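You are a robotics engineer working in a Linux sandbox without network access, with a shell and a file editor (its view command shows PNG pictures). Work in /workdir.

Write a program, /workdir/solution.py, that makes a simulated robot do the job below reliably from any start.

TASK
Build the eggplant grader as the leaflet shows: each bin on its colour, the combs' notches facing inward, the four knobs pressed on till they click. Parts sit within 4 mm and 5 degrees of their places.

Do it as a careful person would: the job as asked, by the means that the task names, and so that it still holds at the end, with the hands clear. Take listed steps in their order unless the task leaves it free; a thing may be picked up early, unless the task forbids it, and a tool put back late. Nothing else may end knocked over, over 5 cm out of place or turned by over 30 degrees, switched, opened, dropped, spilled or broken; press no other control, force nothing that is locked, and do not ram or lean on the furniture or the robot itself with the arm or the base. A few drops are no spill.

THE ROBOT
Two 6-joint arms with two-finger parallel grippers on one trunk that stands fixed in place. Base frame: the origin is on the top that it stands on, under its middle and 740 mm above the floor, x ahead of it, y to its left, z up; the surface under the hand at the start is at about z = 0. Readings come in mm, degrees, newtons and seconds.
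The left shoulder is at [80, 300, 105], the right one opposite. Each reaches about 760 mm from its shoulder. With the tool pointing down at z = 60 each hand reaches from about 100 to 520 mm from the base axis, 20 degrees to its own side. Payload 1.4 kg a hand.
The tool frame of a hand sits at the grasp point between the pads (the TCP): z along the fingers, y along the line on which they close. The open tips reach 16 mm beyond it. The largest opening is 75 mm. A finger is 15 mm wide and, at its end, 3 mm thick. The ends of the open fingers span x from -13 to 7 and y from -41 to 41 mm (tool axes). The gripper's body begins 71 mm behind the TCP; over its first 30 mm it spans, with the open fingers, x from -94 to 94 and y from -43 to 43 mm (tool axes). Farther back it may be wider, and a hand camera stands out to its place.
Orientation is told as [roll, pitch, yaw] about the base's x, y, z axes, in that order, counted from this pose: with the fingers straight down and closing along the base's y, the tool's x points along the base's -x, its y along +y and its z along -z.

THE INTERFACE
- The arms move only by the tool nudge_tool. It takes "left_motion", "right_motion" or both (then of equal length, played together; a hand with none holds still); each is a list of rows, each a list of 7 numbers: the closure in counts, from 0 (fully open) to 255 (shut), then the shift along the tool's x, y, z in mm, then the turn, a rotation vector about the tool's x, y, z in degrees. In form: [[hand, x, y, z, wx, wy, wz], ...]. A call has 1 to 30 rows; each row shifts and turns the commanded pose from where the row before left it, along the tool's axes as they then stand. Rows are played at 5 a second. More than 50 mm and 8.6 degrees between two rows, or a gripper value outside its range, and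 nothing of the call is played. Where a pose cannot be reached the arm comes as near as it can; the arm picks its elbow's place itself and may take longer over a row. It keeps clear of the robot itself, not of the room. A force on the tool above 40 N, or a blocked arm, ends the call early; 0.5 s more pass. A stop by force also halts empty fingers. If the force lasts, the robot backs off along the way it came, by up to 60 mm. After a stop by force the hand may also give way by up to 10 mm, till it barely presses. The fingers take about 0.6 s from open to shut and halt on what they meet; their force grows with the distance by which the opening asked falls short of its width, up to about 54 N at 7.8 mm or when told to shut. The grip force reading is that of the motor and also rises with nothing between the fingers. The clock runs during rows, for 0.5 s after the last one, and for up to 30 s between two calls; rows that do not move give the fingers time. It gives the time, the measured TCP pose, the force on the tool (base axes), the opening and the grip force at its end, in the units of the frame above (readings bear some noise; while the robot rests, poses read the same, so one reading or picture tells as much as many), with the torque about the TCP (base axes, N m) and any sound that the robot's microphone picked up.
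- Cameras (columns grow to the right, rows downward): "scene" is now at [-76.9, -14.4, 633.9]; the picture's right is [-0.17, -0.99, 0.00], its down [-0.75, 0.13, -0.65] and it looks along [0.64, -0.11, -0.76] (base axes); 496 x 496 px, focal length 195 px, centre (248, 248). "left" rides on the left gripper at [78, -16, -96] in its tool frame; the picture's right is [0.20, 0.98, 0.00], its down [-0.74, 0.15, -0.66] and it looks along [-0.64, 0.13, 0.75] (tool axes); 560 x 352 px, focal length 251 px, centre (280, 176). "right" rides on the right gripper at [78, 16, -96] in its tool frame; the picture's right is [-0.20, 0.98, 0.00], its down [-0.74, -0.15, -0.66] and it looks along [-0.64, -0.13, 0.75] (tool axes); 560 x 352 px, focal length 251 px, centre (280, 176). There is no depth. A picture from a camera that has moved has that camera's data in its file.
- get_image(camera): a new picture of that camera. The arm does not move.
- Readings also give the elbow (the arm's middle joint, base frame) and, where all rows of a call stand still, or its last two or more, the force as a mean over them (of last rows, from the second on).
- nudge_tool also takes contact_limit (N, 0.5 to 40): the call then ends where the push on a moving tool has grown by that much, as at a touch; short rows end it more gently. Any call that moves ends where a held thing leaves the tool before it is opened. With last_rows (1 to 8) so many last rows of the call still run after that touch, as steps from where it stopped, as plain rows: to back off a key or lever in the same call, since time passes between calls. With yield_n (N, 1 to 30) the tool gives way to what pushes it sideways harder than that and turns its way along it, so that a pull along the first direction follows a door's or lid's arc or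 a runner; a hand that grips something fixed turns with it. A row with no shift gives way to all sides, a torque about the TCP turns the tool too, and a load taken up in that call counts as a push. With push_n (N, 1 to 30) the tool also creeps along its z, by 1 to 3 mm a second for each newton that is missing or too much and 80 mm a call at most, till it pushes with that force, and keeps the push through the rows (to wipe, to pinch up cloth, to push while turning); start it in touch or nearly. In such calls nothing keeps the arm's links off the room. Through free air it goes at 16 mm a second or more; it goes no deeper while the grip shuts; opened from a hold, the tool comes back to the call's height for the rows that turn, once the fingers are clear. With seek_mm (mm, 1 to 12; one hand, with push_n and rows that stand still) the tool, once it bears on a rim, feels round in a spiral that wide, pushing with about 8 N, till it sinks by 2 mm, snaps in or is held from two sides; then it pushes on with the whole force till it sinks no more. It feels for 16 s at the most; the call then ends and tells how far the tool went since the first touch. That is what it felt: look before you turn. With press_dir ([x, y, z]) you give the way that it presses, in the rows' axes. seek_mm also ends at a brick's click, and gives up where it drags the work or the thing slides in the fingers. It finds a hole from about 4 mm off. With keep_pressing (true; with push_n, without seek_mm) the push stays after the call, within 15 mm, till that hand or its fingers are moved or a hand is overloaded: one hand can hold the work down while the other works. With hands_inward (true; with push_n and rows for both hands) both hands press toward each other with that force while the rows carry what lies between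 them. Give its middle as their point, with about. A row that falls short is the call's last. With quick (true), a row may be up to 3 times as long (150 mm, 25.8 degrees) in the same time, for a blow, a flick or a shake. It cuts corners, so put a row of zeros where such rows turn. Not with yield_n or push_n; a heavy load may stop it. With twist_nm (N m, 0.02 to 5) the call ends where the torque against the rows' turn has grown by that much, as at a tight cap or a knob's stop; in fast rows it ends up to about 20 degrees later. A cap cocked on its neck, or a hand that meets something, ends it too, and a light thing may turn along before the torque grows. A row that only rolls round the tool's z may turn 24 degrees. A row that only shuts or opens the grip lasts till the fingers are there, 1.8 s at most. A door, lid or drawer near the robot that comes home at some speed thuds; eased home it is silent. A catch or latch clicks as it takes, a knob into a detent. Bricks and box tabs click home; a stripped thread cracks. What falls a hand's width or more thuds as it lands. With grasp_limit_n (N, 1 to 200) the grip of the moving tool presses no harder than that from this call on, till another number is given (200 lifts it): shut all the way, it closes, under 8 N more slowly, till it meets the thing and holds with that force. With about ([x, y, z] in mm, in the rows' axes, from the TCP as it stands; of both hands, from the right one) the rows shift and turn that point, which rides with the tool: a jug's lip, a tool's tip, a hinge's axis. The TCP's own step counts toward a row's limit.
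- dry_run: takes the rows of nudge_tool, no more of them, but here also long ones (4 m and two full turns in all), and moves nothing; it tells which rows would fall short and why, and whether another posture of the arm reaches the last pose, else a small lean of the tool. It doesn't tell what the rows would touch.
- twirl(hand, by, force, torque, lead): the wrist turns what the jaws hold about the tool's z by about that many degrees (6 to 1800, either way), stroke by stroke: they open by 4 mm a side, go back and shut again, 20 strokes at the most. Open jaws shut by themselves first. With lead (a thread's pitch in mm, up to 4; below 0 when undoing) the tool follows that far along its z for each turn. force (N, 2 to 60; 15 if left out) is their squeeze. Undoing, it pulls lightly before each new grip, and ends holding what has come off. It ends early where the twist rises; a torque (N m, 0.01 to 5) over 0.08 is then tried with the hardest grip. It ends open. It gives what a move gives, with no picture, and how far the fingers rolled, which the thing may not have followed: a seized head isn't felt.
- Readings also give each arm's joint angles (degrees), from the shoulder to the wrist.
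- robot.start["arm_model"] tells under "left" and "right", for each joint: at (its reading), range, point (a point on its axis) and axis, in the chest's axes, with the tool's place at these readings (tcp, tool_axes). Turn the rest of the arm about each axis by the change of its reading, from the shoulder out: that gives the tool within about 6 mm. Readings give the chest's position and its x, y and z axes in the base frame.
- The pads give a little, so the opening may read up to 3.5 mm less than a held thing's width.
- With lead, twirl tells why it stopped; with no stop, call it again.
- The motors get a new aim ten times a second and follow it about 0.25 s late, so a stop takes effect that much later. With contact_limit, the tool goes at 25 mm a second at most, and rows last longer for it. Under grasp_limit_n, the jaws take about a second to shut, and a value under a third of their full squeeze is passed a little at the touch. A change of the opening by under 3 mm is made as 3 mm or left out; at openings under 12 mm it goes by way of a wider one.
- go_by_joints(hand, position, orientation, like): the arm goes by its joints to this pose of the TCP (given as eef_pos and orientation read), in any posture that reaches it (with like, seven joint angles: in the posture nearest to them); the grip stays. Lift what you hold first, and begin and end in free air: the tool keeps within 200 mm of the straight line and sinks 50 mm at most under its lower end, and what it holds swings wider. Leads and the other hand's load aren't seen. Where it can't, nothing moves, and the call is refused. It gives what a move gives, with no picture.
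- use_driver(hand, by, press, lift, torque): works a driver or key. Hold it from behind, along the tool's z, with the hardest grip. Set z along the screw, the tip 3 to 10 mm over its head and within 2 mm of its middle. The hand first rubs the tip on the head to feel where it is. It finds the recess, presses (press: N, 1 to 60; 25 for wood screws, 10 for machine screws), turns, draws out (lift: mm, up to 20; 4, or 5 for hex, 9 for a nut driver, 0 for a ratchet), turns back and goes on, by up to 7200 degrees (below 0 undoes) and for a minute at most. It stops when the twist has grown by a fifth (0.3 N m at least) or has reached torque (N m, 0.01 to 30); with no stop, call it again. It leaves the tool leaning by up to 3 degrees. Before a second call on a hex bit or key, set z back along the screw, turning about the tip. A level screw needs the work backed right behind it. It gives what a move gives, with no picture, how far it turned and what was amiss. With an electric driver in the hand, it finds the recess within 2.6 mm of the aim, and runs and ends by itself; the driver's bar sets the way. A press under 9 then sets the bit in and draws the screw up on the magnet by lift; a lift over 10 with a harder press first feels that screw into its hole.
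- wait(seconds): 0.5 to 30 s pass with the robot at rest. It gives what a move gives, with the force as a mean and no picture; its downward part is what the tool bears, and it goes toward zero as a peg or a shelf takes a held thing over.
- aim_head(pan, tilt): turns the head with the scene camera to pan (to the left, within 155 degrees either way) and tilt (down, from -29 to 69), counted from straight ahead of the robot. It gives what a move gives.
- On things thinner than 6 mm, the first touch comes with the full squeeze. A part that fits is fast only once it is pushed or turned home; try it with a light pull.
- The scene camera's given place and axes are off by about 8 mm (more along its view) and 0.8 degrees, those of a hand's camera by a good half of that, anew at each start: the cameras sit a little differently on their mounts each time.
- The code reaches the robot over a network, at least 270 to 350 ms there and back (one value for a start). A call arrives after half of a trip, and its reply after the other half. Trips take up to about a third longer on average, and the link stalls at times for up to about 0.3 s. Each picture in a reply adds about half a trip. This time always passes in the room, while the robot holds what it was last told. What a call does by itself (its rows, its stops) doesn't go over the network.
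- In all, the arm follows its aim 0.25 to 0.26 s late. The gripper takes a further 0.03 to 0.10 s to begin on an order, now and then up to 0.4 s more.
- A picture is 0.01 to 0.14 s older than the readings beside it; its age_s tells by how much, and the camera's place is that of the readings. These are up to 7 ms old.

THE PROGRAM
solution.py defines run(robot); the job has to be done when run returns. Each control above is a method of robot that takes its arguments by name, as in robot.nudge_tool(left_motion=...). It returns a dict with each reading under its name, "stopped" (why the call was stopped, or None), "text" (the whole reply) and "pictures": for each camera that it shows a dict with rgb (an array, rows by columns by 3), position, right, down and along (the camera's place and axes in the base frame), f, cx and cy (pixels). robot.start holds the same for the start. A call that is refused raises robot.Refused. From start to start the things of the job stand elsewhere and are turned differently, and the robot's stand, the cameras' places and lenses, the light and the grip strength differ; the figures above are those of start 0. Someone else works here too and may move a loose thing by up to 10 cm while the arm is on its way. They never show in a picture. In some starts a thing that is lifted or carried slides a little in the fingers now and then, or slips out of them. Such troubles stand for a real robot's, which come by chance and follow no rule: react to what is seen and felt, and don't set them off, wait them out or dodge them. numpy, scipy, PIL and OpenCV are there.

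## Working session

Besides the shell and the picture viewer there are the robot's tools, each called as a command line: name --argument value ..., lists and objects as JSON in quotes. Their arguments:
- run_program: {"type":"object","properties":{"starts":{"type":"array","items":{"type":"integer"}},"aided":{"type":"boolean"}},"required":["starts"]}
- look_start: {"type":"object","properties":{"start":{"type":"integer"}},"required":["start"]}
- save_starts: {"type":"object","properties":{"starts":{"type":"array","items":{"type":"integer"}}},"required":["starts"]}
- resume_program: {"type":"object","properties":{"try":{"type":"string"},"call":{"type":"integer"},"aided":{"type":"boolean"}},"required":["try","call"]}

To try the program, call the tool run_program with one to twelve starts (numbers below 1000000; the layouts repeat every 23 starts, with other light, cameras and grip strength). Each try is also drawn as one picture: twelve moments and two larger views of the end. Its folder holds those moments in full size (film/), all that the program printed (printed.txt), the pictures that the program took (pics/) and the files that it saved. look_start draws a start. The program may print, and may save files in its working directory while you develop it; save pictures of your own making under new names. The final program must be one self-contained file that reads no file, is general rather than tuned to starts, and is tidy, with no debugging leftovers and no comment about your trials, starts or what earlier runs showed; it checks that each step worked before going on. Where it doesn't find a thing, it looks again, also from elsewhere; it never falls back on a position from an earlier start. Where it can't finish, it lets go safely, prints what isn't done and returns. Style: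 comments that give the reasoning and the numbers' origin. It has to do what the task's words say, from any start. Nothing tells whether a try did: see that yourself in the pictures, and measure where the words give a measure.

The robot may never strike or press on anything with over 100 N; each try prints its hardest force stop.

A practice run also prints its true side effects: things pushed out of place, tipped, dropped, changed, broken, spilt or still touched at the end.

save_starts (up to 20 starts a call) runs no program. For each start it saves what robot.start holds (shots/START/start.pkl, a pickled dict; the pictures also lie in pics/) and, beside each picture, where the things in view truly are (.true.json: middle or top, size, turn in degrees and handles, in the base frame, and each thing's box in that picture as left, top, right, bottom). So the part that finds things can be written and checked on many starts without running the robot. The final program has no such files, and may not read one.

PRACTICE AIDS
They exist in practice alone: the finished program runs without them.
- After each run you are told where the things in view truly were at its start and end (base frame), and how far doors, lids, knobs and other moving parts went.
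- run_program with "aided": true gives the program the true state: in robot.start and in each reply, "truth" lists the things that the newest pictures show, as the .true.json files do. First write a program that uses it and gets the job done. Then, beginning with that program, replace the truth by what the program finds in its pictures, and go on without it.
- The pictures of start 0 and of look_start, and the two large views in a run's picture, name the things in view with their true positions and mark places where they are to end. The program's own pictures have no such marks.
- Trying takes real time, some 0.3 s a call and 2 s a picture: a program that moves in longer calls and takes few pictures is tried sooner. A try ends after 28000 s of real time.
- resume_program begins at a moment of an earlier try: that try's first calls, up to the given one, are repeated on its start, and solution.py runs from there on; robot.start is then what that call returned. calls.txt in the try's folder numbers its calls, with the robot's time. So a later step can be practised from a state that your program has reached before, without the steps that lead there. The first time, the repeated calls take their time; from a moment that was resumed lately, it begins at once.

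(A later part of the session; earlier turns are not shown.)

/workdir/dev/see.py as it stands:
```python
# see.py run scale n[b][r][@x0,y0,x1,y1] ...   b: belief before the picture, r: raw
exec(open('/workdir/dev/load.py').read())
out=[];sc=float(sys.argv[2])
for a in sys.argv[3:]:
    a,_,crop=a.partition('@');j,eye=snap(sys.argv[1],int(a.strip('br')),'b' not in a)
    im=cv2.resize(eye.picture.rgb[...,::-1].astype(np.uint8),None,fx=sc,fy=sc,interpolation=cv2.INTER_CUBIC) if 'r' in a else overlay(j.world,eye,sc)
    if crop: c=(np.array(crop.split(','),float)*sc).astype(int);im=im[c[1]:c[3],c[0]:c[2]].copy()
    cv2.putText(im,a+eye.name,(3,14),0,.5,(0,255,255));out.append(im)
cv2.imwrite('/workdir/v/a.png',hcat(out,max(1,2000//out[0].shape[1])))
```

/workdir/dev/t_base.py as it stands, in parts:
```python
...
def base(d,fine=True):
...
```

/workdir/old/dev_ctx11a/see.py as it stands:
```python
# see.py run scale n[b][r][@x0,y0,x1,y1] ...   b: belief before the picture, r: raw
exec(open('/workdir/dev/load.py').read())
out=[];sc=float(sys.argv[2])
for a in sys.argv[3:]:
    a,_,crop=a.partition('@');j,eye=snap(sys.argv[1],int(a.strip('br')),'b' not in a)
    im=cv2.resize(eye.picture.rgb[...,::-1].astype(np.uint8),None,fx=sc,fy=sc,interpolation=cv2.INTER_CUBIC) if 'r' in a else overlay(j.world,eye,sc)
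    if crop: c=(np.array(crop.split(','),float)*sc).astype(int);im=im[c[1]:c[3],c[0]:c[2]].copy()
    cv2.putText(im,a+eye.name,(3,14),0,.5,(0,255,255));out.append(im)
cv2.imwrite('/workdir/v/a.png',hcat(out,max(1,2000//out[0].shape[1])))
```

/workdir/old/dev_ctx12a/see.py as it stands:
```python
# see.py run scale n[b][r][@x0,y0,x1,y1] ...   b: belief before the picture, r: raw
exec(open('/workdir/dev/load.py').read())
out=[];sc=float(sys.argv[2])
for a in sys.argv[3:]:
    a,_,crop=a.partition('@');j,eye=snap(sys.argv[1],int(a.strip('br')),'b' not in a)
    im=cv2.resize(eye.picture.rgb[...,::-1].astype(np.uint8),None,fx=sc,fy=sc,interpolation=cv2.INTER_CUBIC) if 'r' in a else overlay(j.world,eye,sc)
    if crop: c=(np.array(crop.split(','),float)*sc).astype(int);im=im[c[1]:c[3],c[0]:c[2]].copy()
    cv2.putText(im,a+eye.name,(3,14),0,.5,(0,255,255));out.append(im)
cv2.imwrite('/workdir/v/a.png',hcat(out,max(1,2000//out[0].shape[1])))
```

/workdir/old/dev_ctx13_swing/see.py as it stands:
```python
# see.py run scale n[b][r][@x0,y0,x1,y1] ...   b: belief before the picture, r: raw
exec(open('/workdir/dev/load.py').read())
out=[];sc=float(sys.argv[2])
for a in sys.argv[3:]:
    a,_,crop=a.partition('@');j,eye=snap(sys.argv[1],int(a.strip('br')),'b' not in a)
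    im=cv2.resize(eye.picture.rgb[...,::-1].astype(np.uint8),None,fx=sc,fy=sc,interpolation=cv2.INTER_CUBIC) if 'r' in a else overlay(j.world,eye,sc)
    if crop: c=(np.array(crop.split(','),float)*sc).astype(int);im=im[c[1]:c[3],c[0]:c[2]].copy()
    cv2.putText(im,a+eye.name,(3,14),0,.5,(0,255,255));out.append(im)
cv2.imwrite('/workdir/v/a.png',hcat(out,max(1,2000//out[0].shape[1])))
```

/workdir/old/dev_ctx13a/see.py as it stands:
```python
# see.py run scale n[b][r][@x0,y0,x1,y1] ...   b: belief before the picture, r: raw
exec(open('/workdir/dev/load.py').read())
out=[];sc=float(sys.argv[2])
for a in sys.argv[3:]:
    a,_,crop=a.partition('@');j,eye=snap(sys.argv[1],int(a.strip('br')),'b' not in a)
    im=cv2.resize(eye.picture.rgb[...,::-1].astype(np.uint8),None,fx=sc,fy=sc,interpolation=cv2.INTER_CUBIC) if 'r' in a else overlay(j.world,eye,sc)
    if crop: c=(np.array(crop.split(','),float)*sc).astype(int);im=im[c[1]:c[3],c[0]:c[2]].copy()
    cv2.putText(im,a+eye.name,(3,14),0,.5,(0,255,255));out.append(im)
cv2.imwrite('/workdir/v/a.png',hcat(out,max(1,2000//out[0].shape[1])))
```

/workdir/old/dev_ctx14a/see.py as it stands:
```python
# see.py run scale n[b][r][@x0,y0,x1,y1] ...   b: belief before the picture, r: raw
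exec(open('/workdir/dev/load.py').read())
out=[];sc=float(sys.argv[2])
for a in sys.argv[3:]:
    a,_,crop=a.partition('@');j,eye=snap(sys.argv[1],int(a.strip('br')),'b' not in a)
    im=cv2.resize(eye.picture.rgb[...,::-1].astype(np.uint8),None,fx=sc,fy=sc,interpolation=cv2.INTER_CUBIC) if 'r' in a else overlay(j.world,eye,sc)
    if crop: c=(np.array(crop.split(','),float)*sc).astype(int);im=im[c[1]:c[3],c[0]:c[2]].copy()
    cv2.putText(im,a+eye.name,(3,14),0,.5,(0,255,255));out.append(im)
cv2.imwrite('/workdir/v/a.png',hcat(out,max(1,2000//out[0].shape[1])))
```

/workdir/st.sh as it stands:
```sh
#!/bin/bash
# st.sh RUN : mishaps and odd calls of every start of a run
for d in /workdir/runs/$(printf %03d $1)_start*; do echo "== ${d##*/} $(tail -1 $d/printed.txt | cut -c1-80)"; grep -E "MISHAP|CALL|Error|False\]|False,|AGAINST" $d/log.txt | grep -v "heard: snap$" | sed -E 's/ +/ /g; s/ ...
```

run_program --starts '[113,114,115,116,117,118,119,120,121,122,123,130]' --aided true

```text
start 113: the program ran to its end; ended at 1683 s after 775 calls; force stops 0; side effects: none; picture: runs/037_start113/film.png
truly, at the start (base frame, mm): grader base middle [355.0, -102.0, 16.0], turned -90.0 degrees; size bin middle [269.0, -403.0, 20.0], turned -89.0 degrees; size bin middle [321.0, -318.0, 20.0], turned -91.0 degrees; size bin middle [385.0, -548.0, 20.0], turned 6.0 degrees; size bin middle [542.0, -491.0, 20.0], turned 71.0 degrees; tall comb middle [309.0, 208.0, 72.0], turned -91.0 degrees; keeper bar middle [229.0, 355.0, 7.0], turned -49.0 degrees; short comb middle [308.0, 154.0, 60.0], turned -91.0 degrees; keeper bar middle [387.0, 356.0, 7.0], turned 152.0 degrees; grading rod middle [536.0, 233.0, 18.0], turned -167.0 degrees;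 grading rod middle [567.0, 240.0, 18.0], turned -167.0 degrees; grading rod middle [597.0, 247.0, 18.0], turned -167.0 degrees; grading rod middle [627.0, 253.0, 18.0], turned -167.0 degrees; push knob middle [202.0, -79.0, 9.0], turned 47.0 degrees; push knob middle [517.0, -76.0, 9.0], turned -169.0 degrees; push knob middle [126.0, -127.0, 9.0], turned 97.0 degrees
truly, at the end (base frame, mm): grader base middle [355.0, -102.0, 16.0], turned -90.0 degrees; size bin middle [355.0, -11.0, 32.0], turned -90.0 degrees; size bin middle [354.0, -71.0, 32.0], turned -90.0 degrees; size bin middle [353.0, -132.0, 32.0], turned 90.0 degrees; size bin middle [353.0, -194.0, 32.0], turned 90.0 degrees; tall comb middle [355.0, 37.0, 76.0], turned -90.0 degrees; keeper bar middle [355.0, -241.0, 99.0], turned 90.0 degrees; short comb middle [355.0, -241.0, 64.0], turned -90.0 degrees; keeper bar middle [354.0, 37.0, 124.0], turned 90.0 degrees; grading rod middle [375.0, -102.0, 97.0], turned 12.0 degrees; grading rod middle [335.0, -104.0, 97.0], turned 29.0 degrees; grading rod middle [417.0, -104.0, 97.0], turned 155.0 degrees; grading rod middle [293.0, -104.0, 97.0], turned 144.0 degrees; push knob middle [449.0, 37.0, 141.0], turned 122.0 degrees; push knob middle [449.0, -241.0, 116.0], turned 36.0 degrees; push knob middle [261.0, -241.0, 116.0], turned 101.0 degrees
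the rod slipped out; trying anew
DONE [] calls 775 pics 251 clicks 4 1884s

start 114: the program ran to its end; ended at 1574 s after 738 calls; force stops 0; side effects: none; picture: runs/037_start114/film.png
truly, at the start (base frame, mm): grader base middle [328.0, -86.0, 16.0], turned -91.0 degrees; size bin middle [236.0, -415.0, 20.0], turned -78.0 degrees; size bin middle [256.0, -315.0, 20.0], turned -90.0 degrees; size bin middle [258.0, -566.0, 20.0], turned -25.0 degrees; size bin middle [561.0, -488.0, 20.0], turned 157.0 degrees; tall comb middle [322.0, 207.0, 72.0], turned -113.0 degrees; keeper bar middle [348.0, 390.0, 7.0], turned 100.0 degrees; short comb middle [300.0, 157.0, 60.0], turned -113.0 degrees; keeper bar middle [287.0, 309.0, 7.0], turned -102.0 degrees; grading rod middle [521.0, 242.0, 18.0], turned -164.0 degrees; grading rod middle [550.0, 251.0, 18.0], turned -164.0 degrees; grading rod middle [580.0, 259.0, 18.0], turned -164.0 degrees; grading rod middle [610.0, 268.0, 18.0], turned -164.0 degrees; push knob middle [471.0, -296.0, 9.0], turned 131.0 degrees; push knob middle [382.0, -395.0, 9.0], turned 6.0 degrees; push knob middle [377.0, -446.0, 9.0], turned 122.0 degrees
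truly, at the end (base frame, mm): grader base middle [328.0, -86.0, 16.0], turned -91.0 degrees; size bin middle [331.0, 5.0, 32.0], turned -92.0 degrees; size bin middle [330.0, -55.0, 32.0], turned -91.0 degrees; size bin middle [329.0, -115.0, 32.0], turned 89.0 degrees; size bin middle [326.0, -178.0, 32.0], turned -92.0 degrees; tall comb middle [332.0, 54.0, 76.0], turned -91.0 degrees; keeper bar middle [331.0, 54.0, 124.0], turned 89.0 degrees; short comb middle [326.0, -225.0, 64.0], turned -91.0 degrees; keeper bar middle [326.0, -224.0, 99.0], turned 89.0 degrees; grading rod middle [267.0, -86.0, 97.0], turned 143.0 degrees; grading rod middle [309.0, -85.0, 97.0], turned 167.0 degrees; grading rod middle [350.0, -87.0, 97.0], turned 150.0 degrees; grading rod middle [390.0, -86.0, 98.0], turned 153.0 degrees; push knob middle [420.0, -227.0, 116.0], turned 116.0 degrees; push knob middle [426.0, 52.0, 141.0], turned 50.0 degrees; push knob middle [238.0, 56.0, 141.0], turned 137.0 degrees
truly, parts that move: desk fan speed dial turns from 0 (shut) to 120 (open) degrees: 0 at the start, 0 to 0 on the way, 0 at the end
DONE [] calls 738 pics 235 clicks 4 1791s

start 115: the program ran to its end; ended at 1460 s after 687 calls; force stops 0; side effects: none; picture: runs/037_start115/film.png
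truly, at the start (base frame, mm): grader base middle [340.0, -113.0, 16.0], turned -90.0 degrees; size bin middle [221.0, -436.0, 20.0], turned 83.0 degrees; size bin middle [313.0, -337.0, 20.0], turned -99.0 degrees; size bin middle [372.0, -554.0, 20.0], turned -86.0 degrees; size bin middle [535.0, -525.0, 20.0], turned 28.0 degrees; tall comb middle [294.0, 179.0, 72.0], turned -82.0 degrees; keeper bar middle [291.0, 252.0, 7.0], turned -93.0 degrees; short comb middle [302.0, 125.0, 60.0], turned -82.0 degrees; keeper bar middle [228.0, 321.0, 7.0], turned 79.0 degrees; grading rod middle [522.0, 238.0, 18.0], turned 176.0 degrees; grading rod middle [553.0, 236.0, 18.0], turned 176.0 degrees; grading rod middle [584.0, 234.0, 18.0], turned 176.0 degrees; grading rod middle [615.0, 232.0, 18.0], turned 176.0 degrees; push knob middle [490.0, -319.0, 9.0], turned 126.0 degrees; push knob middle [240.0, -563.0, 9.0], turned 131.0 degrees; push knob middle [489.0, -131.0, 9.0], turned 65.0 degrees
truly, at the end (base frame, mm): grader base middle [340.0, -113.0, 16.0], turned -90.0 degrees; size bin middle [340.0, -23.0, 32.0], turned 90.0 degrees; size bin middle [340.0, -83.0, 32.0], turned -89.0 degrees; size bin middle [340.0, -143.0, 32.0], turned 90.0 degrees; size bin middle [342.0, -204.0, 32.0], turned 90.0 degrees; tall comb middle [340.0, 26.0, 76.0], turned -90.0 degrees; keeper bar middle [339.0, 26.0, 124.0], turned -90.0 degrees; short comb middle [341.0, -252.0, 64.0], turned -90.0 degrees; keeper bar middle [341.0, -252.0, 99.0], turned -90.0 degrees; grading rod middle [321.0, -115.0, 97.0], turned 148.0 degrees; grading rod middle [403.0, -114.0, 97.0], turned 155.0 degrees; grading rod middle [279.0, -116.0, 97.0], turned 26.0 degrees; grading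 rod middle [362.0, -115.0, 97.0], turned 8.0 degrees; push knob middle [247.0, -253.0, 116.0], turned 97.0 degrees; push knob middle [434.0, 27.0, 141.0], turned 162.0 degrees; push knob middle [246.0, 25.0, 141.0], turned -23.0 degrees
DONE [] calls 687 pics 218 clicks 4 1668s

start 116: the program ran to its end; ended at 1533 s after 697 calls; force stops 0; side effects: none; picture: runs/037_start116/film.png
truly, at the start (base frame, mm): grader base middle [327.0, -106.0, 16.0], turned -96.0 degrees; size bin middle [245.0, -436.0, 20.0], turned -83.0 degrees; size bin middle [315.0, -338.0, 20.0], turned -88.0 degrees; size bin middle [156.0, -586.0, 20.0], turned -20.0 degrees; size bin middle [416.0, -444.0, 20.0], turned -90.0 degrees; tall comb middle [277.0, 163.0, 72.0], turned -90.0 degrees; keeper bar middle [248.0, 239.0, 7.0], turned -102.0 degrees; short comb middle [277.0, 109.0, 60.0], turned -90.0 degrees; keeper bar middle [272.0, 367.0, 7.0], turned -131.0 degrees; grading rod middle [552.0, 236.0, 18.0], turned -168.0 degrees; grading rod middle [582.0, 242.0, 18.0], turned -168.0 degrees; grading rod middle [613.0, 248.0, 18.0], turned -168.0 degrees; grading rod middle [643.0, 254.0, 18.0], turned -168.0 degrees; push knob middle [501.0, -262.0, 9.0], turned -34.0 degrees; push knob middle [625.0, -425.0, 9.0], turned 104.0 degrees; push knob middle [502.0, -119.0, 9.0], turned 154.0 degrees
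truly, at the end (base frame, mm): grader base middle [327.0, -106.0, 16.0], turned -96.0 degrees; size bin middle [337.0, -15.0, 32.0], turned -96.0 degrees; size bin middle [331.0, -75.0, 32.0], turned -96.0 degrees; size bin middle [325.0, -136.0, 32.0], turned 84.0 degrees; size bin middle [318.0, -197.0, 32.0], turned 84.0 degrees; tall comb middle [341.0, 32.0, 76.0], turned -96.0 degrees; keeper bar middle [312.0, -245.0, 99.0], turned 84.0 degrees; short comb middle [313.0, -244.0, 64.0], turned -96.0 degrees; keeper bar middle [341.0, 32.0, 124.0], turned -96.0 degrees; grading rod middle [348.0, -110.0, 97.0], turned 146.0 degrees; grading rod middle [266.0, -102.0, 97.0], turned 138.0 degrees; grading rod middle [388.0, -115.0, 97.0], turned 30.0 degrees; grading rod middle [307.0, -105.0, 97.0], turned 162.0 degrees; push knob middle [248.0, 42.0, 141.0], turned -85.0 degrees; push knob middle [435.0, 22.0, 141.0], turned 114.0 degrees; push knob middle [219.0, -235.0, 116.0], turned 58.0 degrees
DONE [] calls 697 pics 217 clicks 4 1728s

start 117: the program ran to its end; ended at 1650 s after 757 calls; force stops 0; side effects: none; picture: runs/037_start117/film.png
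truly, at the start (base frame, mm): grader base middle [313.0, -98.0, 16.0], turned -94.0 degrees; size bin middle [441.0, -473.0, 20.0], turned -4.0 degrees; size bin middle [213.0, -344.0, 20.0], turned -81.0 degrees; size bin middle [313.0, -545.0, 20.0], turned 172.0 degrees; size bin middle [611.0, -484.0, 20.0], turned 21.0 degrees; tall comb middle [302.0, 173.0, 72.0], turned -87.0 degrees; keeper bar middle [349.0, 231.0, 7.0], turned -86.0 degrees; short comb middle [304.0, 119.0, 60.0], turned -87.0 degrees; keeper bar middle [306.0, 357.0, 7.0], turned 38.0 degrees; grading rod middle [548.0, 238.0, 18.0], turned 173.0 degrees; grading rod middle [579.0, 234.0, 18.0], turned 173.0 degrees; grading rod middle [610.0, 230.0, 18.0], turned 173.0 degrees; grading rod middle [640.0, 226.0, 18.0], turned 173.0 degrees; push knob middle [465.0, -348.0, 9.0], turned 174.0 degrees; push knob middle [469.0, 12.0, 9.0], turned -124.0 degrees; push knob middle [410.0, -324.0, 9.0], turned -148.0 degrees
truly, at the end (base frame, mm): grader base middle [313.0, -98.0, 16.0], turned -94.0 degrees; size bin middle [318.0, -6.0, 32.0], turned 86.0 degrees; size bin middle [315.0, -66.0, 32.0], turned -94.0 degrees; size bin middle [311.0, -128.0, 32.0], turned -94.0 degrees; size bin middle [308.0, -190.0, 32.0], turned 86.0 degrees; tall comb middle [322.0, 40.0, 76.0], turned -94.0 degrees; keeper bar middle [322.0, 40.0, 124.0], turned -94.0 degrees; short comb middle [304.0, -237.0, 64.0], turned -94.0 degrees; keeper bar middle [303.0, -236.0, 99.0], turned -94.0 degrees; grading rod middle [292.0, -98.0, 97.0], turned 4.0 degrees; grading rod middle [251.0, -95.0, 97.0], turned 141.0 degrees; grading rod middle [333.0, -100.0, 97.0], turned 28.0 degrees; grading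 rod middle [374.0, -104.0, 97.0], turned 172.0 degrees; push knob middle [228.0, 47.0, 141.0], turned -160.0 degrees; push knob middle [416.0, 34.0, 141.0], turned -113.0 degrees; push knob middle [210.0, -230.0, 116.0], turned -176.0 degrees
DONE [] calls 757 pics 238 clicks 4 1891s

start 118: the program ran to its end; ended at 1578 s after 735 calls; force stops 0; side effects: none; picture: runs/037_start118/film.png
truly, at the start (base frame, mm): grader base middle [363.0, -64.0, 16.0], turned -89.0 degrees; size bin middle [210.0, -381.0, 20.0], turned -77.0 degrees; size bin middle [318.0, -284.0, 20.0], turned -86.0 degrees; size bin middle [272.0, -534.0, 20.0], turned 79.0 degrees; size bin middle [625.0, -414.0, 20.0], turned 130.0 degrees; tall comb middle [327.0, 214.0, 72.0], turned -87.0 degrees; keeper bar middle [247.0, 330.0, 7.0], turned -95.0 degrees; short comb middle [330.0, 160.0, 60.0], turned -87.0 degrees; keeper bar middle [402.0, 375.0, 7.0], turned -6.0 degrees; grading rod middle [507.0, 316.0, 18.0], turned 165.0 degrees; grading rod middle [537.0, 308.0, 18.0], turned 165.0 degrees; grading rod middle [567.0, 299.0, 18.0], turned 165.0 degrees; grading rod middle [596.0, 291.0, 18.0], turned 165.0 degrees; push knob middle [471.0, -329.0, 9.0], turned -174.0 degrees; push knob middle [474.0, -268.0, 9.0], turned 105.0 degrees; push knob middle [507.0, -175.0, 9.0], turned -90.0 degrees
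truly, at the end (base frame, mm): grader base middle [363.0, -64.0, 16.0], turned -89.0 degrees; size bin middle [361.0, 26.0, 32.0], turned -89.0 degrees; size bin middle [363.0, -33.0, 32.0], turned -89.0 degrees; size bin middle [362.0, -94.0, 32.0], turned -89.0 degrees; size bin middle [364.0, -156.0, 32.0], turned -90.0 degrees; tall comb middle [361.0, 76.0, 76.0], turned -89.0 degrees; keeper bar middle [367.0, -204.0, 99.0], turned 91.0 degrees; short comb middle [367.0, -203.0, 64.0], turned -89.0 degrees; keeper bar middle [360.0, 75.0, 124.0], turned -88.0 degrees; grading rod middle [345.0, -65.0, 97.0], turned 16.0 degrees; grading rod middle [385.0, -62.0, 98.0], turned 9.0 degrees; grading rod middle [302.0, -67.0, 97.0], turned 0.0 degrees; grading rod middle [425.0, -61.0, 98.0], turned 13.0 degrees; push knob middle [267.0, 74.0, 141.0], turned 176.0 degrees; push knob middle [461.0, -201.0, 116.0], turned 47.0 degrees; push knob middle [455.0, 78.0, 141.0], turned -14.0 degrees
DONE [] calls 735 pics 231 clicks 4 1742s

start 119: the program ran to its end; ended at 1473 s after 681 calls; force stops 0; side effects: none; picture: runs/037_start119/film.png
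truly, at the start (base frame, mm): grader base middle [335.0, -107.0, 16.0], turned -95.0 degrees; size bin middle [202.0, -417.0, 20.0], turned -103.0 degrees; size bin middle [301.0, -325.0, 20.0], turned -89.0 degrees; size bin middle [295.0, -506.0, 20.0], turned -91.0 degrees; size bin middle [585.0, -515.0, 20.0], turned -154.0 degrees; tall comb middle [333.0, 185.0, 72.0], turned -83.0 degrees; keeper bar middle [280.0, 255.0, 7.0], turned -83.0 degrees; short comb middle [339.0, 131.0, 60.0], turned -83.0 degrees; keeper bar middle [295.0, 385.0, 7.0], turned -70.0 degrees; grading rod middle [519.0, 234.0, 18.0], turned -177.0 degrees; grading rod middle [550.0, 236.0, 18.0], turned -177.0 degrees; grading rod middle [580.0, 237.0, 18.0], turned -177.0 degrees; grading rod middle [611.0, 239.0, 18.0], turned -177.0 degrees; push knob middle [312.0, -424.0, 9.0], turned -30.0 degrees; push knob middle [420.0, -539.0, 9.0], turned -128.0 degrees; push knob middle [509.0, -188.0, 9.0], turned -76.0 degrees
truly, at the end (base frame, mm): grader base middle [336.0, -107.0, 16.0], turned -95.0 degrees; size bin middle [344.0, -15.0, 32.0], turned -95.0 degrees; size bin middle [339.0, -76.0, 32.0], turned -95.0 degrees; size bin middle [331.0, -138.0, 32.0], turned 85.0 degrees; size bin middle [326.0, -197.0, 32.0], turned -95.0 degrees; tall comb middle [348.0, 32.0, 76.0], turned -95.0 degrees; keeper bar middle [347.0, 31.0, 124.0], turned -95.0 degrees; short comb middle [324.0, -246.0, 64.0], turned -95.0 degrees; keeper bar middle [323.0, -246.0, 99.0], turned 85.0 degrees; grading rod middle [315.0, -104.0, 98.0], turned 143.0 degrees; grading rod middle [274.0, -103.0, 97.0], turned 21.0 degrees; grading rod middle [356.0, -109.0, 97.0], turned 146.0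 degrees; grading rod middle [397.0, -112.0, 97.0], turned 150.0 degrees; push knob middle [230.0, -237.0, 116.0], turned -51.0 degrees; push knob middle [441.0, 24.0, 141.0], turned -29.0 degrees; push knob middle [418.0, -254.0, 116.0], turned -156.0 degrees
DONE [] calls 681 pics 220 clicks 4 1606s

start 120: the program ran to its end; ended at 1483 s after 662 calls; force stops 0; side effects: none; picture: runs/037_start120/film.png
truly, at the start (base frame, mm): grader base middle [349.0, -101.0, 16.0], turned -91.0 degrees; size bin middle [286.0, -411.0, 20.0], turned -87.0 degrees; size bin middle [278.0, -311.0, 20.0], turned -90.0 degrees; size bin middle [539.0, -557.0, 20.0], turned -156.0 degrees; size bin middle [261.0, -539.0, 20.0], turned 103.0 degrees; tall comb middle [319.0, 187.0, 72.0], turned -89.0 degrees; keeper bar middle [339.0, 343.0, 7.0], turned 70.0 degrees; short comb middle [320.0, 133.0, 60.0], turned -89.0 degrees; keeper bar middle [344.0, 259.0, 7.0], turned 83.0 degrees; grading rod middle [518.0, 220.0, 18.0], turned -173.0 degrees; grading rod middle [549.0, 223.0, 18.0], turned -173.0 degrees; grading rod middle [580.0, 227.0, 18.0], turned -173.0 degrees; grading rod middle [611.0, 230.0, 18.0], turned -173.0 degrees; push knob middle [434.0, -378.0, 9.0], turned 165.0 degrees; push knob middle [457.0, -310.0, 9.0], turned -9.0 degrees; push knob middle [178.0, -66.0, 9.0], turned 71.0 degrees
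truly, at the end (base frame, mm): grader base middle [349.0, -101.0, 16.0], turned -91.0 degrees; size bin middle [352.0, -11.0, 32.0], turned -91.0 degrees; size bin middle [350.0, -71.0, 32.0], turned -91.0 degrees; size bin middle [349.0, -131.0, 32.0], turned -90.0 degrees; size bin middle [346.0, -192.0, 32.0], turned 90.0 degrees; tall comb middle [351.0, 38.0, 76.0], turned -90.0 degrees; keeper bar middle [351.0, 37.0, 124.0], turned 89.0 degrees; short comb middle [348.0, -240.0, 64.0], turned -91.0 degrees; keeper bar middle [347.0, -239.0, 99.0], turned -91.0 degrees; grading rod middle [369.0, -102.0, 97.0], turned 31.0 degrees; grading rod middle [329.0, -100.0, 98.0], turned 168.0 degrees; grading rod middle [288.0, -102.0, 97.0], turned 145.0 degrees; grading rod middle [410.0, -102.0, 97.0], turned 154.0 degrees; push knob middle [442.0, -241.0, 116.0], turned 103.0 degrees; push knob middle [254.0, -239.0, 116.0], turned -40.0 degrees; push knob middle [445.0, 37.0, 141.0], turned 157.0 degrees
DONE [] calls 662 pics 212 clicks 4 1687s

start 121: the program ran to its end; ended at 1618 s after 731 calls; force stops 0; side effects: none; picture: runs/037_start121/film.png
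truly, at the start (base frame, mm): grader base middle [309.0, -105.0, 16.0], turned -89.0 degrees; size bin middle [254.0, -433.0, 20.0], turned -81.0 degrees; size bin middle [215.0, -327.0, 20.0], turned 79.0 degrees; size bin middle [466.0, -570.0, 20.0], turned -151.0 degrees; size bin middle [525.0, -433.0, 20.0], turned -90.0 degrees; tall comb middle [306.0, 169.0, 72.0], turned -85.0 degrees; keeper bar middle [328.0, 234.0, 7.0], turned -90.0 degrees; short comb middle [311.0, 115.0, 60.0], turned -85.0 degrees; keeper bar middle [335.0, 369.0, 7.0], turned -151.0 degrees; grading rod middle [497.0, 284.0, 18.0], turned 164.0 degrees; grading rod middle [526.0, 276.0, 18.0], turned 164.0 degrees; grading rod middle [556.0, 267.0, 18.0], turned 164.0 degrees; grading rod middle [586.0, 259.0, 18.0], turned 164.0 degrees; push knob middle [213.0, -535.0, 9.0], turned 34.0 degrees; push knob middle [461.0, -41.0, 9.0], turned -130.0 degrees; push knob middle [493.0, -228.0, 9.0], turned -137.0 degrees
truly, at the end (base frame, mm): grader base middle [309.0, -105.0, 16.0], turned -89.0 degrees; size bin middle [308.0, -14.0, 32.0], turned -89.0 degrees; size bin middle [307.0, -75.0, 32.0], turned 91.0 degrees; size bin middle [307.0, -135.0, 32.0], turned -89.0 degrees; size bin middle [312.0, -196.0, 32.0], turned 91.0 degrees; tall comb middle [306.0, 35.0, 76.0], turned -89.0 degrees; keeper bar middle [310.0, -244.0, 99.0], turned 91.0 degrees; short comb middle [311.0, -244.0, 64.0], turned -89.0 degrees; keeper bar middle [307.0, 34.0, 124.0], turned -89.0 degrees; grading rod middle [370.0, -104.0, 97.0], turned 17.0 degrees; grading rod middle [288.0, -107.0, 97.0], turned 4.0 degrees; grading rod middle [329.0, -104.0, 98.0], turned 13.0 degrees;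 grading rod middle [246.0, -108.0, 97.0], turned 5.0 degrees; push knob middle [405.0, -242.0, 116.0], turned 51.0 degrees; push knob middle [400.0, 36.0, 141.0], turned -23.0 degrees; push knob middle [212.0, 33.0, 141.0], turned -151.0 degrees
truly, parts that move: desk fan speed dial turns from 0 (shut) to 120 (open) degrees: 0 at the start, 0 to 0 on the way, 0 at the end
no free way for the right arm; trying anew
DONE [] calls 731 pics 233 clicks 4 1793s

start 122: the program ran to its end; ended at 1921 s after 861 calls; force stops 0; side effects: none; picture: runs/037_start122/film.png
truly, at the start (base frame, mm): grader base middle [341.0, -21.0, 16.0], turned -88.0 degrees; size bin middle [242.0, -351.0, 20.0], turned -90.0 degrees; size bin middle [209.0, -273.0, 20.0], turned 89.0 degrees; size bin middle [115.0, -482.0, 20.0], turned -79.0 degrees; size bin middle [478.0, -429.0, 20.0], turned -100.0 degrees; tall comb middle [292.0, 263.0, 72.0], turned -87.0 degrees; keeper bar middle [295.0, 330.0, 7.0], turned -83.0 degrees; short comb middle [295.0, 209.0, 60.0], turned -87.0 degrees; keeper bar middle [163.0, 451.0, 7.0], turned -122.0 degrees; grading rod middle [498.0, 325.0, 18.0], turned -167.0 degrees; grading rod middle [528.0, 333.0, 18.0], turned -167.0 degrees; grading rod middle [558.0, 340.0, 18.0], turned -167.0 degrees; grading rod middle [588.0, 347.0, 18.0], turned -167.0 degrees; push knob middle [461.0, -272.0, 9.0], turned 13.0 degrees; push knob middle [363.0, -381.0, 9.0], turned 17.0 degrees; push knob middle [416.0, -237.0, 9.0], turned 178.0 degrees
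truly, at the end (base frame, mm): grader base middle [341.0, -21.0, 16.0], turned -88.0 degrees; size bin middle [339.0, 69.0, 32.0], turned -88.0 degrees; size bin middle [339.0, 9.0, 32.0], turned -88.0 degrees; size bin middle [342.0, -51.0, 32.0], turned 92.0 degrees; size bin middle [342.0, -113.0, 32.0], turned -88.0 degrees; tall comb middle [337.0, 118.0, 76.0], turned -88.0 degrees; keeper bar middle [336.0, 117.0, 124.0], turned -88.0 degrees; short comb middle [345.0, -161.0, 64.0], turned -88.0 degrees; keeper bar middle [346.0, -160.0, 99.0], turned 92.0 degrees; grading rod middle [361.0, -21.0, 97.0], turned 153.0 degrees; grading rod middle [279.0, -22.0, 98.0], turned 1.0 degrees; grading rod middle [321.0, -23.0, 97.0], turned 150.0 degrees; grading rod middle [403.0, -21.0, 97.0], turned 178.0 degrees; push knob middle [251.0, -163.0, 116.0], turned -76.0 degrees; push knob middle [431.0, 121.0, 141.0], turned -175.0 degrees; push knob middle [439.0, -158.0, 116.0], turned 179.0 degrees
the rod is not in its place
DONE [] calls 861 pics 272 clicks 4 2131s

start 123: the program ran to its end; ended at 1379 s after 657 calls; force stops 0; side effects: none; picture: runs/037_start123/film.png
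truly, at the start (base frame, mm): grader base middle [305.0, -102.0, 16.0], turned -90.0 degrees; size bin middle [218.0, -404.0, 20.0], turned -87.0 degrees; size bin middle [249.0, -318.0, 20.0], turned -90.0 degrees; size bin middle [317.0, -588.0, 20.0], turned -3.0 degrees; size bin middle [498.0, -463.0, 20.0], turned -107.0 degrees; tall comb middle [276.0, 182.0, 72.0], turned -83.0 degrees; keeper bar middle [304.0, 251.0, 7.0], turned -84.0 degrees; short comb middle [283.0, 128.0, 60.0], turned -83.0 degrees; keeper bar middle [314.0, 366.0, 7.0], turned -78.0 degrees; grading rod middle [453.0, 220.0, 18.0], turned 180.0 degrees; grading rod middle [484.0, 220.0, 18.0], turned 180.0 degrees; grading rod middle [515.0, 220.0, 18.0], turned 180.0 degrees; grading rod middle [546.0, 220.0, 18.0], turned 180.0 degrees; push knob middle [369.0, -361.0, 9.0], turned 122.0 degrees; push knob middle [384.0, -419.0, 9.0], turned 86.0 degrees; push knob middle [409.0, -575.0, 9.0], turned 22.0 degrees
truly, at the end (base frame, mm): grader base middle [305.0, -102.0, 16.0], turned -90.0 degrees; size bin middle [305.0, -11.0, 32.0], turned -90.0 degrees; size bin middle [306.0, -72.0, 32.0], turned -90.0 degrees; size bin middle [305.0, -132.0, 32.0], turned 90.0 degrees; size bin middle [306.0, -191.0, 32.0], turned -90.0 degrees; tall comb middle [305.0, 37.0, 76.0], turned -90.0 degrees; keeper bar middle [305.0, -240.0, 99.0], turned 90.0 degrees; short comb middle [305.0, -241.0, 64.0], turned -90.0 degrees; keeper bar middle [305.0, 36.0, 124.0], turned -90.0 degrees; grading rod middle [285.0, -103.0, 97.0], turned 29.0 degrees; grading rod middle [327.0, -102.0, 97.0], turned 172.0 degrees; grading rod middle [366.0, -103.0, 97.0], turned 42.0 degrees;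 grading rod middle [243.0, -103.0, 97.0], turned 25.0 degrees; push knob middle [211.0, 37.0, 141.0], turned 150.0 degrees; push knob middle [399.0, -241.0, 116.0], turned 146.0 degrees; push knob middle [399.0, 37.0, 141.0], turned 67.0 degrees
DONE [] calls 657 pics 211 clicks 4 1605s

start 130: the program ran to its end; ended at 1718 s after 784 calls; force stops 0; side effects: none; picture: runs/037_start130/film.png
truly, at the start (base frame, mm): grader base middle [392.0, -107.0, 16.0], turned -86.0 degrees; size bin middle [114.0, -478.0, 20.0], turned -38.0 degrees; size bin middle [278.0, -357.0, 20.0], turned -101.0 degrees; size bin middle [283.0, -512.0, 20.0], turned 27.0 degrees; size bin middle [496.0, -523.0, 20.0], turned -157.0 degrees; tall comb middle [222.0, 191.0, 72.0], turned -71.0 degrees; keeper bar middle [242.0, 283.0, 7.0], turned -84.0 degrees; short comb middle [239.0, 140.0, 60.0], turned -71.0 degrees; keeper bar middle [245.0, 409.0, 7.0], turned 112.0 degrees; grading rod middle [523.0, 265.0, 18.0], turned 157.0 degrees; grading rod middle [551.0, 253.0, 18.0], turned 157.0 degrees; grading rod middle [580.0, 241.0, 18.0], turned 157.0 degrees; grading rod middle [608.0, 229.0, 18.0], turned 157.0 degrees; push knob middle [453.0, -348.0, 9.0], turned -156.0 degrees; push knob middle [393.0, -413.0, 9.0], turned -135.0 degrees; push knob middle [626.0, -398.0, 9.0], turned -64.0 degrees
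truly, at the end (base frame, mm): grader base middle [392.0, -107.0, 16.0], turned -86.0 degrees; size bin middle [385.0, -17.0, 32.0], turned 94.0 degrees; size bin middle [390.0, -77.0, 32.0], turned -86.0 degrees; size bin middle [393.0, -137.0, 32.0], turned 94.0 degrees; size bin middle [397.0, -197.0, 32.0], turned -86.0 degrees; tall comb middle [383.0, 31.0, 76.0], turned -86.0 degrees; keeper bar middle [401.0, -245.0, 99.0], turned 94.0 degrees; short comb middle [401.0, -246.0, 64.0], turned -86.0 degrees; keeper bar middle [384.0, 31.0, 124.0], turned 94.0 degrees; grading rod middle [371.0, -110.0, 97.0], turned 12.0 degrees; grading rod middle [413.0, -107.0, 97.0], turned 11.0 degrees; grading rod middle [330.0, -113.0, 97.0], turned 3.0 degrees; grading rod middle [454.0, -103.0, 97.0], turned 15.0 degrees; push knob middle [495.0, -240.0, 116.0], turned -152.0 degrees; push knob middle [307.0, -252.0, 116.0], turned 158.0 degrees; push knob middle [289.0, 25.0, 141.0], turned 113.0 degrees
no way to take the knob to its place; trying anew
no free way for the left arm; trying anew
DONE [] calls 784 pics 242 clicks 4 1916s
```

```bash
cd /workdir
ls runs/037_start122 | grep -v after_; ./st.sh 37 8 120 | grep -v "^==.*[0-9]s$" | head -30; python3 - <<'EOF'
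import pickle,glob
f=sorted(glob.glob('/workdir/runs/037_start122/snap/[0-9][0-9][0-9].pkl'))[-1]
t=pickle.load(open(f,'rb'))['truth'];print(t[:2] if isinstance(t,list) else t)
EOF
```

```text
calls.txt
events.pkl
film
film.png
first.pkl
log.txt
pics
printed.txt
snap
solution.py
start.pkl
[397 p136] CALL nudge_tool stopped in row 7 (left hand): the held thing left the tool; the commanded pose is now the mea
[397 p136] MISHAP the rod slipped out
[293 p98] AGAINST right orange bin TRUE [-32.1 -0.2 32. ] z[12.0, 52.0] tilt 0 | est-true [ 0.3 -0.3 0.2] z 12.1 52.2
[355 p117] MISHAP no free way for the right arm
[433 p144] AGAINST right keeper bar TRUE [-139. -0.4 124. ] z[117.0, 131.0] tilt 0 | est-true [-0.3 1. 0.2] z 117.0 131.
[99 p34] MISHAP no free way for the right arm
[184 p62] AGAINST right blue bin TRUE [92. -2.2 32. ] z[12.0, 52.0] tilt 0 | est-true [-1.2 1.6 0. ] z 12.0 52.1
[457 p147] AGAINST right rod TRUE [ 2.3 -21.1 97. ] z[79.0, 116.0] tilt 95 | est-true [5.5 0.1 0.7] z 78.1 117.3
[463 p149] AGAINST right rod TRUE [ 2.3 -21.1 97. ] z[79.0, 116.0] tilt 95 | est-true [5.6 0.1 0.8] z 78.5 117.2
[465 p150] AGAINST right rod TRUE [ 2.3 -21.1 97. ] z[79.0, 116.0] tilt 95 | est-true [5.7 0.2 0.9] z 78.4 117.3
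[465 p150] SITS [True, False, True, True]
[65 p24] MISHAP no way to take the knob to its place
[487 p153] MISHAP no free way for the left arm
[{'name': 'grader base', 'centre': [341.0, -21.0, 16.0], 'size': [326.0, 228.0, 32.0], 'yaw': -88.0, 'tilt': 0, 'foot_top_z': [0.0, 32.0]}, {'name': 'size bin', 'centre': [339.0, 69.0, 32.0], 'size': [56.0, 151.0, 40.0], 'yaw': -88.0, 'tilt': 0, 'foot_top_z': [12.0, 52.0]}]
```

```bash
cd /workdir && export OMP_NUM_THREADS=1; cat > dev/t_end.py <<'EOF'
# true end poses against their places, from the last truth that names each part
import pickle,glob,sys,numpy as np
np.set_printoptions(precision=1,suppress=True,linewidth=170)
P={'size bin':[(x,0,32) for x in(-91.05,-30.35,30.35,91.05)],'tall comb':[(-139.2,0,76)],'short comb':[(139.2,0,64)],'keeper bar':[(-139.2,0,124),(139.2,0,99.4)],
   'grading rod':[(0,y,97.4) for y in(-61.05,-20.3,20.3,61.05)],'push knob':[(k*139.2,y,128.5-12.3*k) for k in(-1,1) for y in(-94.4,94.4)]}
E={k:[] for k in P}
for d in sorted(sum([glob.glob('/workdir/runs/%03d_start*'%int(r)) for r in sys.argv[1:]],[])):
    got={};base=None
    for f in sorted(glob.glob(d+'/snap/[0-9][0-9][0-9].pkl'))[:-25:-1]:
        for t in pickle.load(open(f,'rb'))['truth'] or []:
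            if t['name']=='grader base' and base is None: base=t
        if base is None: continue
        a=np.radians(base['yaw']);R=np.array([[np.cos(a),np.sin(a),0],[-np.sin(a),np.cos(a),0],[0,0,1]])
        for t in pickle.load(open(f,'rb'))['truth'] or []:
            for k,p in enumerate(P.get(t['name'],[])):
                e=R@(np.array(t['centre'])-[*base['centre'][:2],0])-p
                if np.abs(e).max()<9: got.setdefault((t['name'],k),(e,(t['yaw']-base['yaw']+90)%180-90))
    for (n,k),(e,y) in got.items(): E[n].append((*e,y,np.linalg.norm(e),int(d.split('start')[1]),k))
for n,v in E.items():
    v=np.array(v);print(n,len(v),'mean',v[:,:3].mean(0),'sd',v[:,:3].std(0),'dist 50/95/max',np.percentile(v[:,4],[50,95,100]),'yaw max',np.abs(v[:,3]).max() if n[-3:] not in('rod','nob') else '')
    for x in v[v[:,4]>3.2]: print('    ',x)
EOF
python3 dev/t_end.py 31 36 37;  python3 dev/see.py 37_122 1.5 146 147 149 150
```

```text
size bin 144 mean [-0.   0.3  0. ] sd [0.8 1.1 0. ] dist 50/95/max [1.2 2.5 3.3] yaw max 1.0
     [ -0.5   3.2   0.    0.    3.3 105.    1. ]
tall comb 36 mean [0.1 0.2 0. ] sd [0.4 0.8 0. ] dist 50/95/max [0.4 1.7 1.8] yaw max 1.0
short comb 35 mean [-0.   0.2  0. ] sd [0.4 0.7 0. ] dist 50/95/max [0.6 1.5 2. ] yaw max 1.0
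keeper bar 70 mean [ 0.1 -0.  -0.2] sd [0.7 0.9 0.2] dist 50/95/max [1.1 1.9 2.6] yaw max 1.0
grading rod 140 mean [ 1.   0.1 -0.3] sd [1.  0.8 0.3] dist 50/95/max [1.6 2.7 3.2] yaw max 
     [  3.1   0.9  -0.4  86.    3.2 101.    3. ]
push knob 129 mean [ 0.1  0.1 -0. ] sd [0.7 0.8 0.2] dist 50/95/max [0.7 2.  2.5] yaw max 
```

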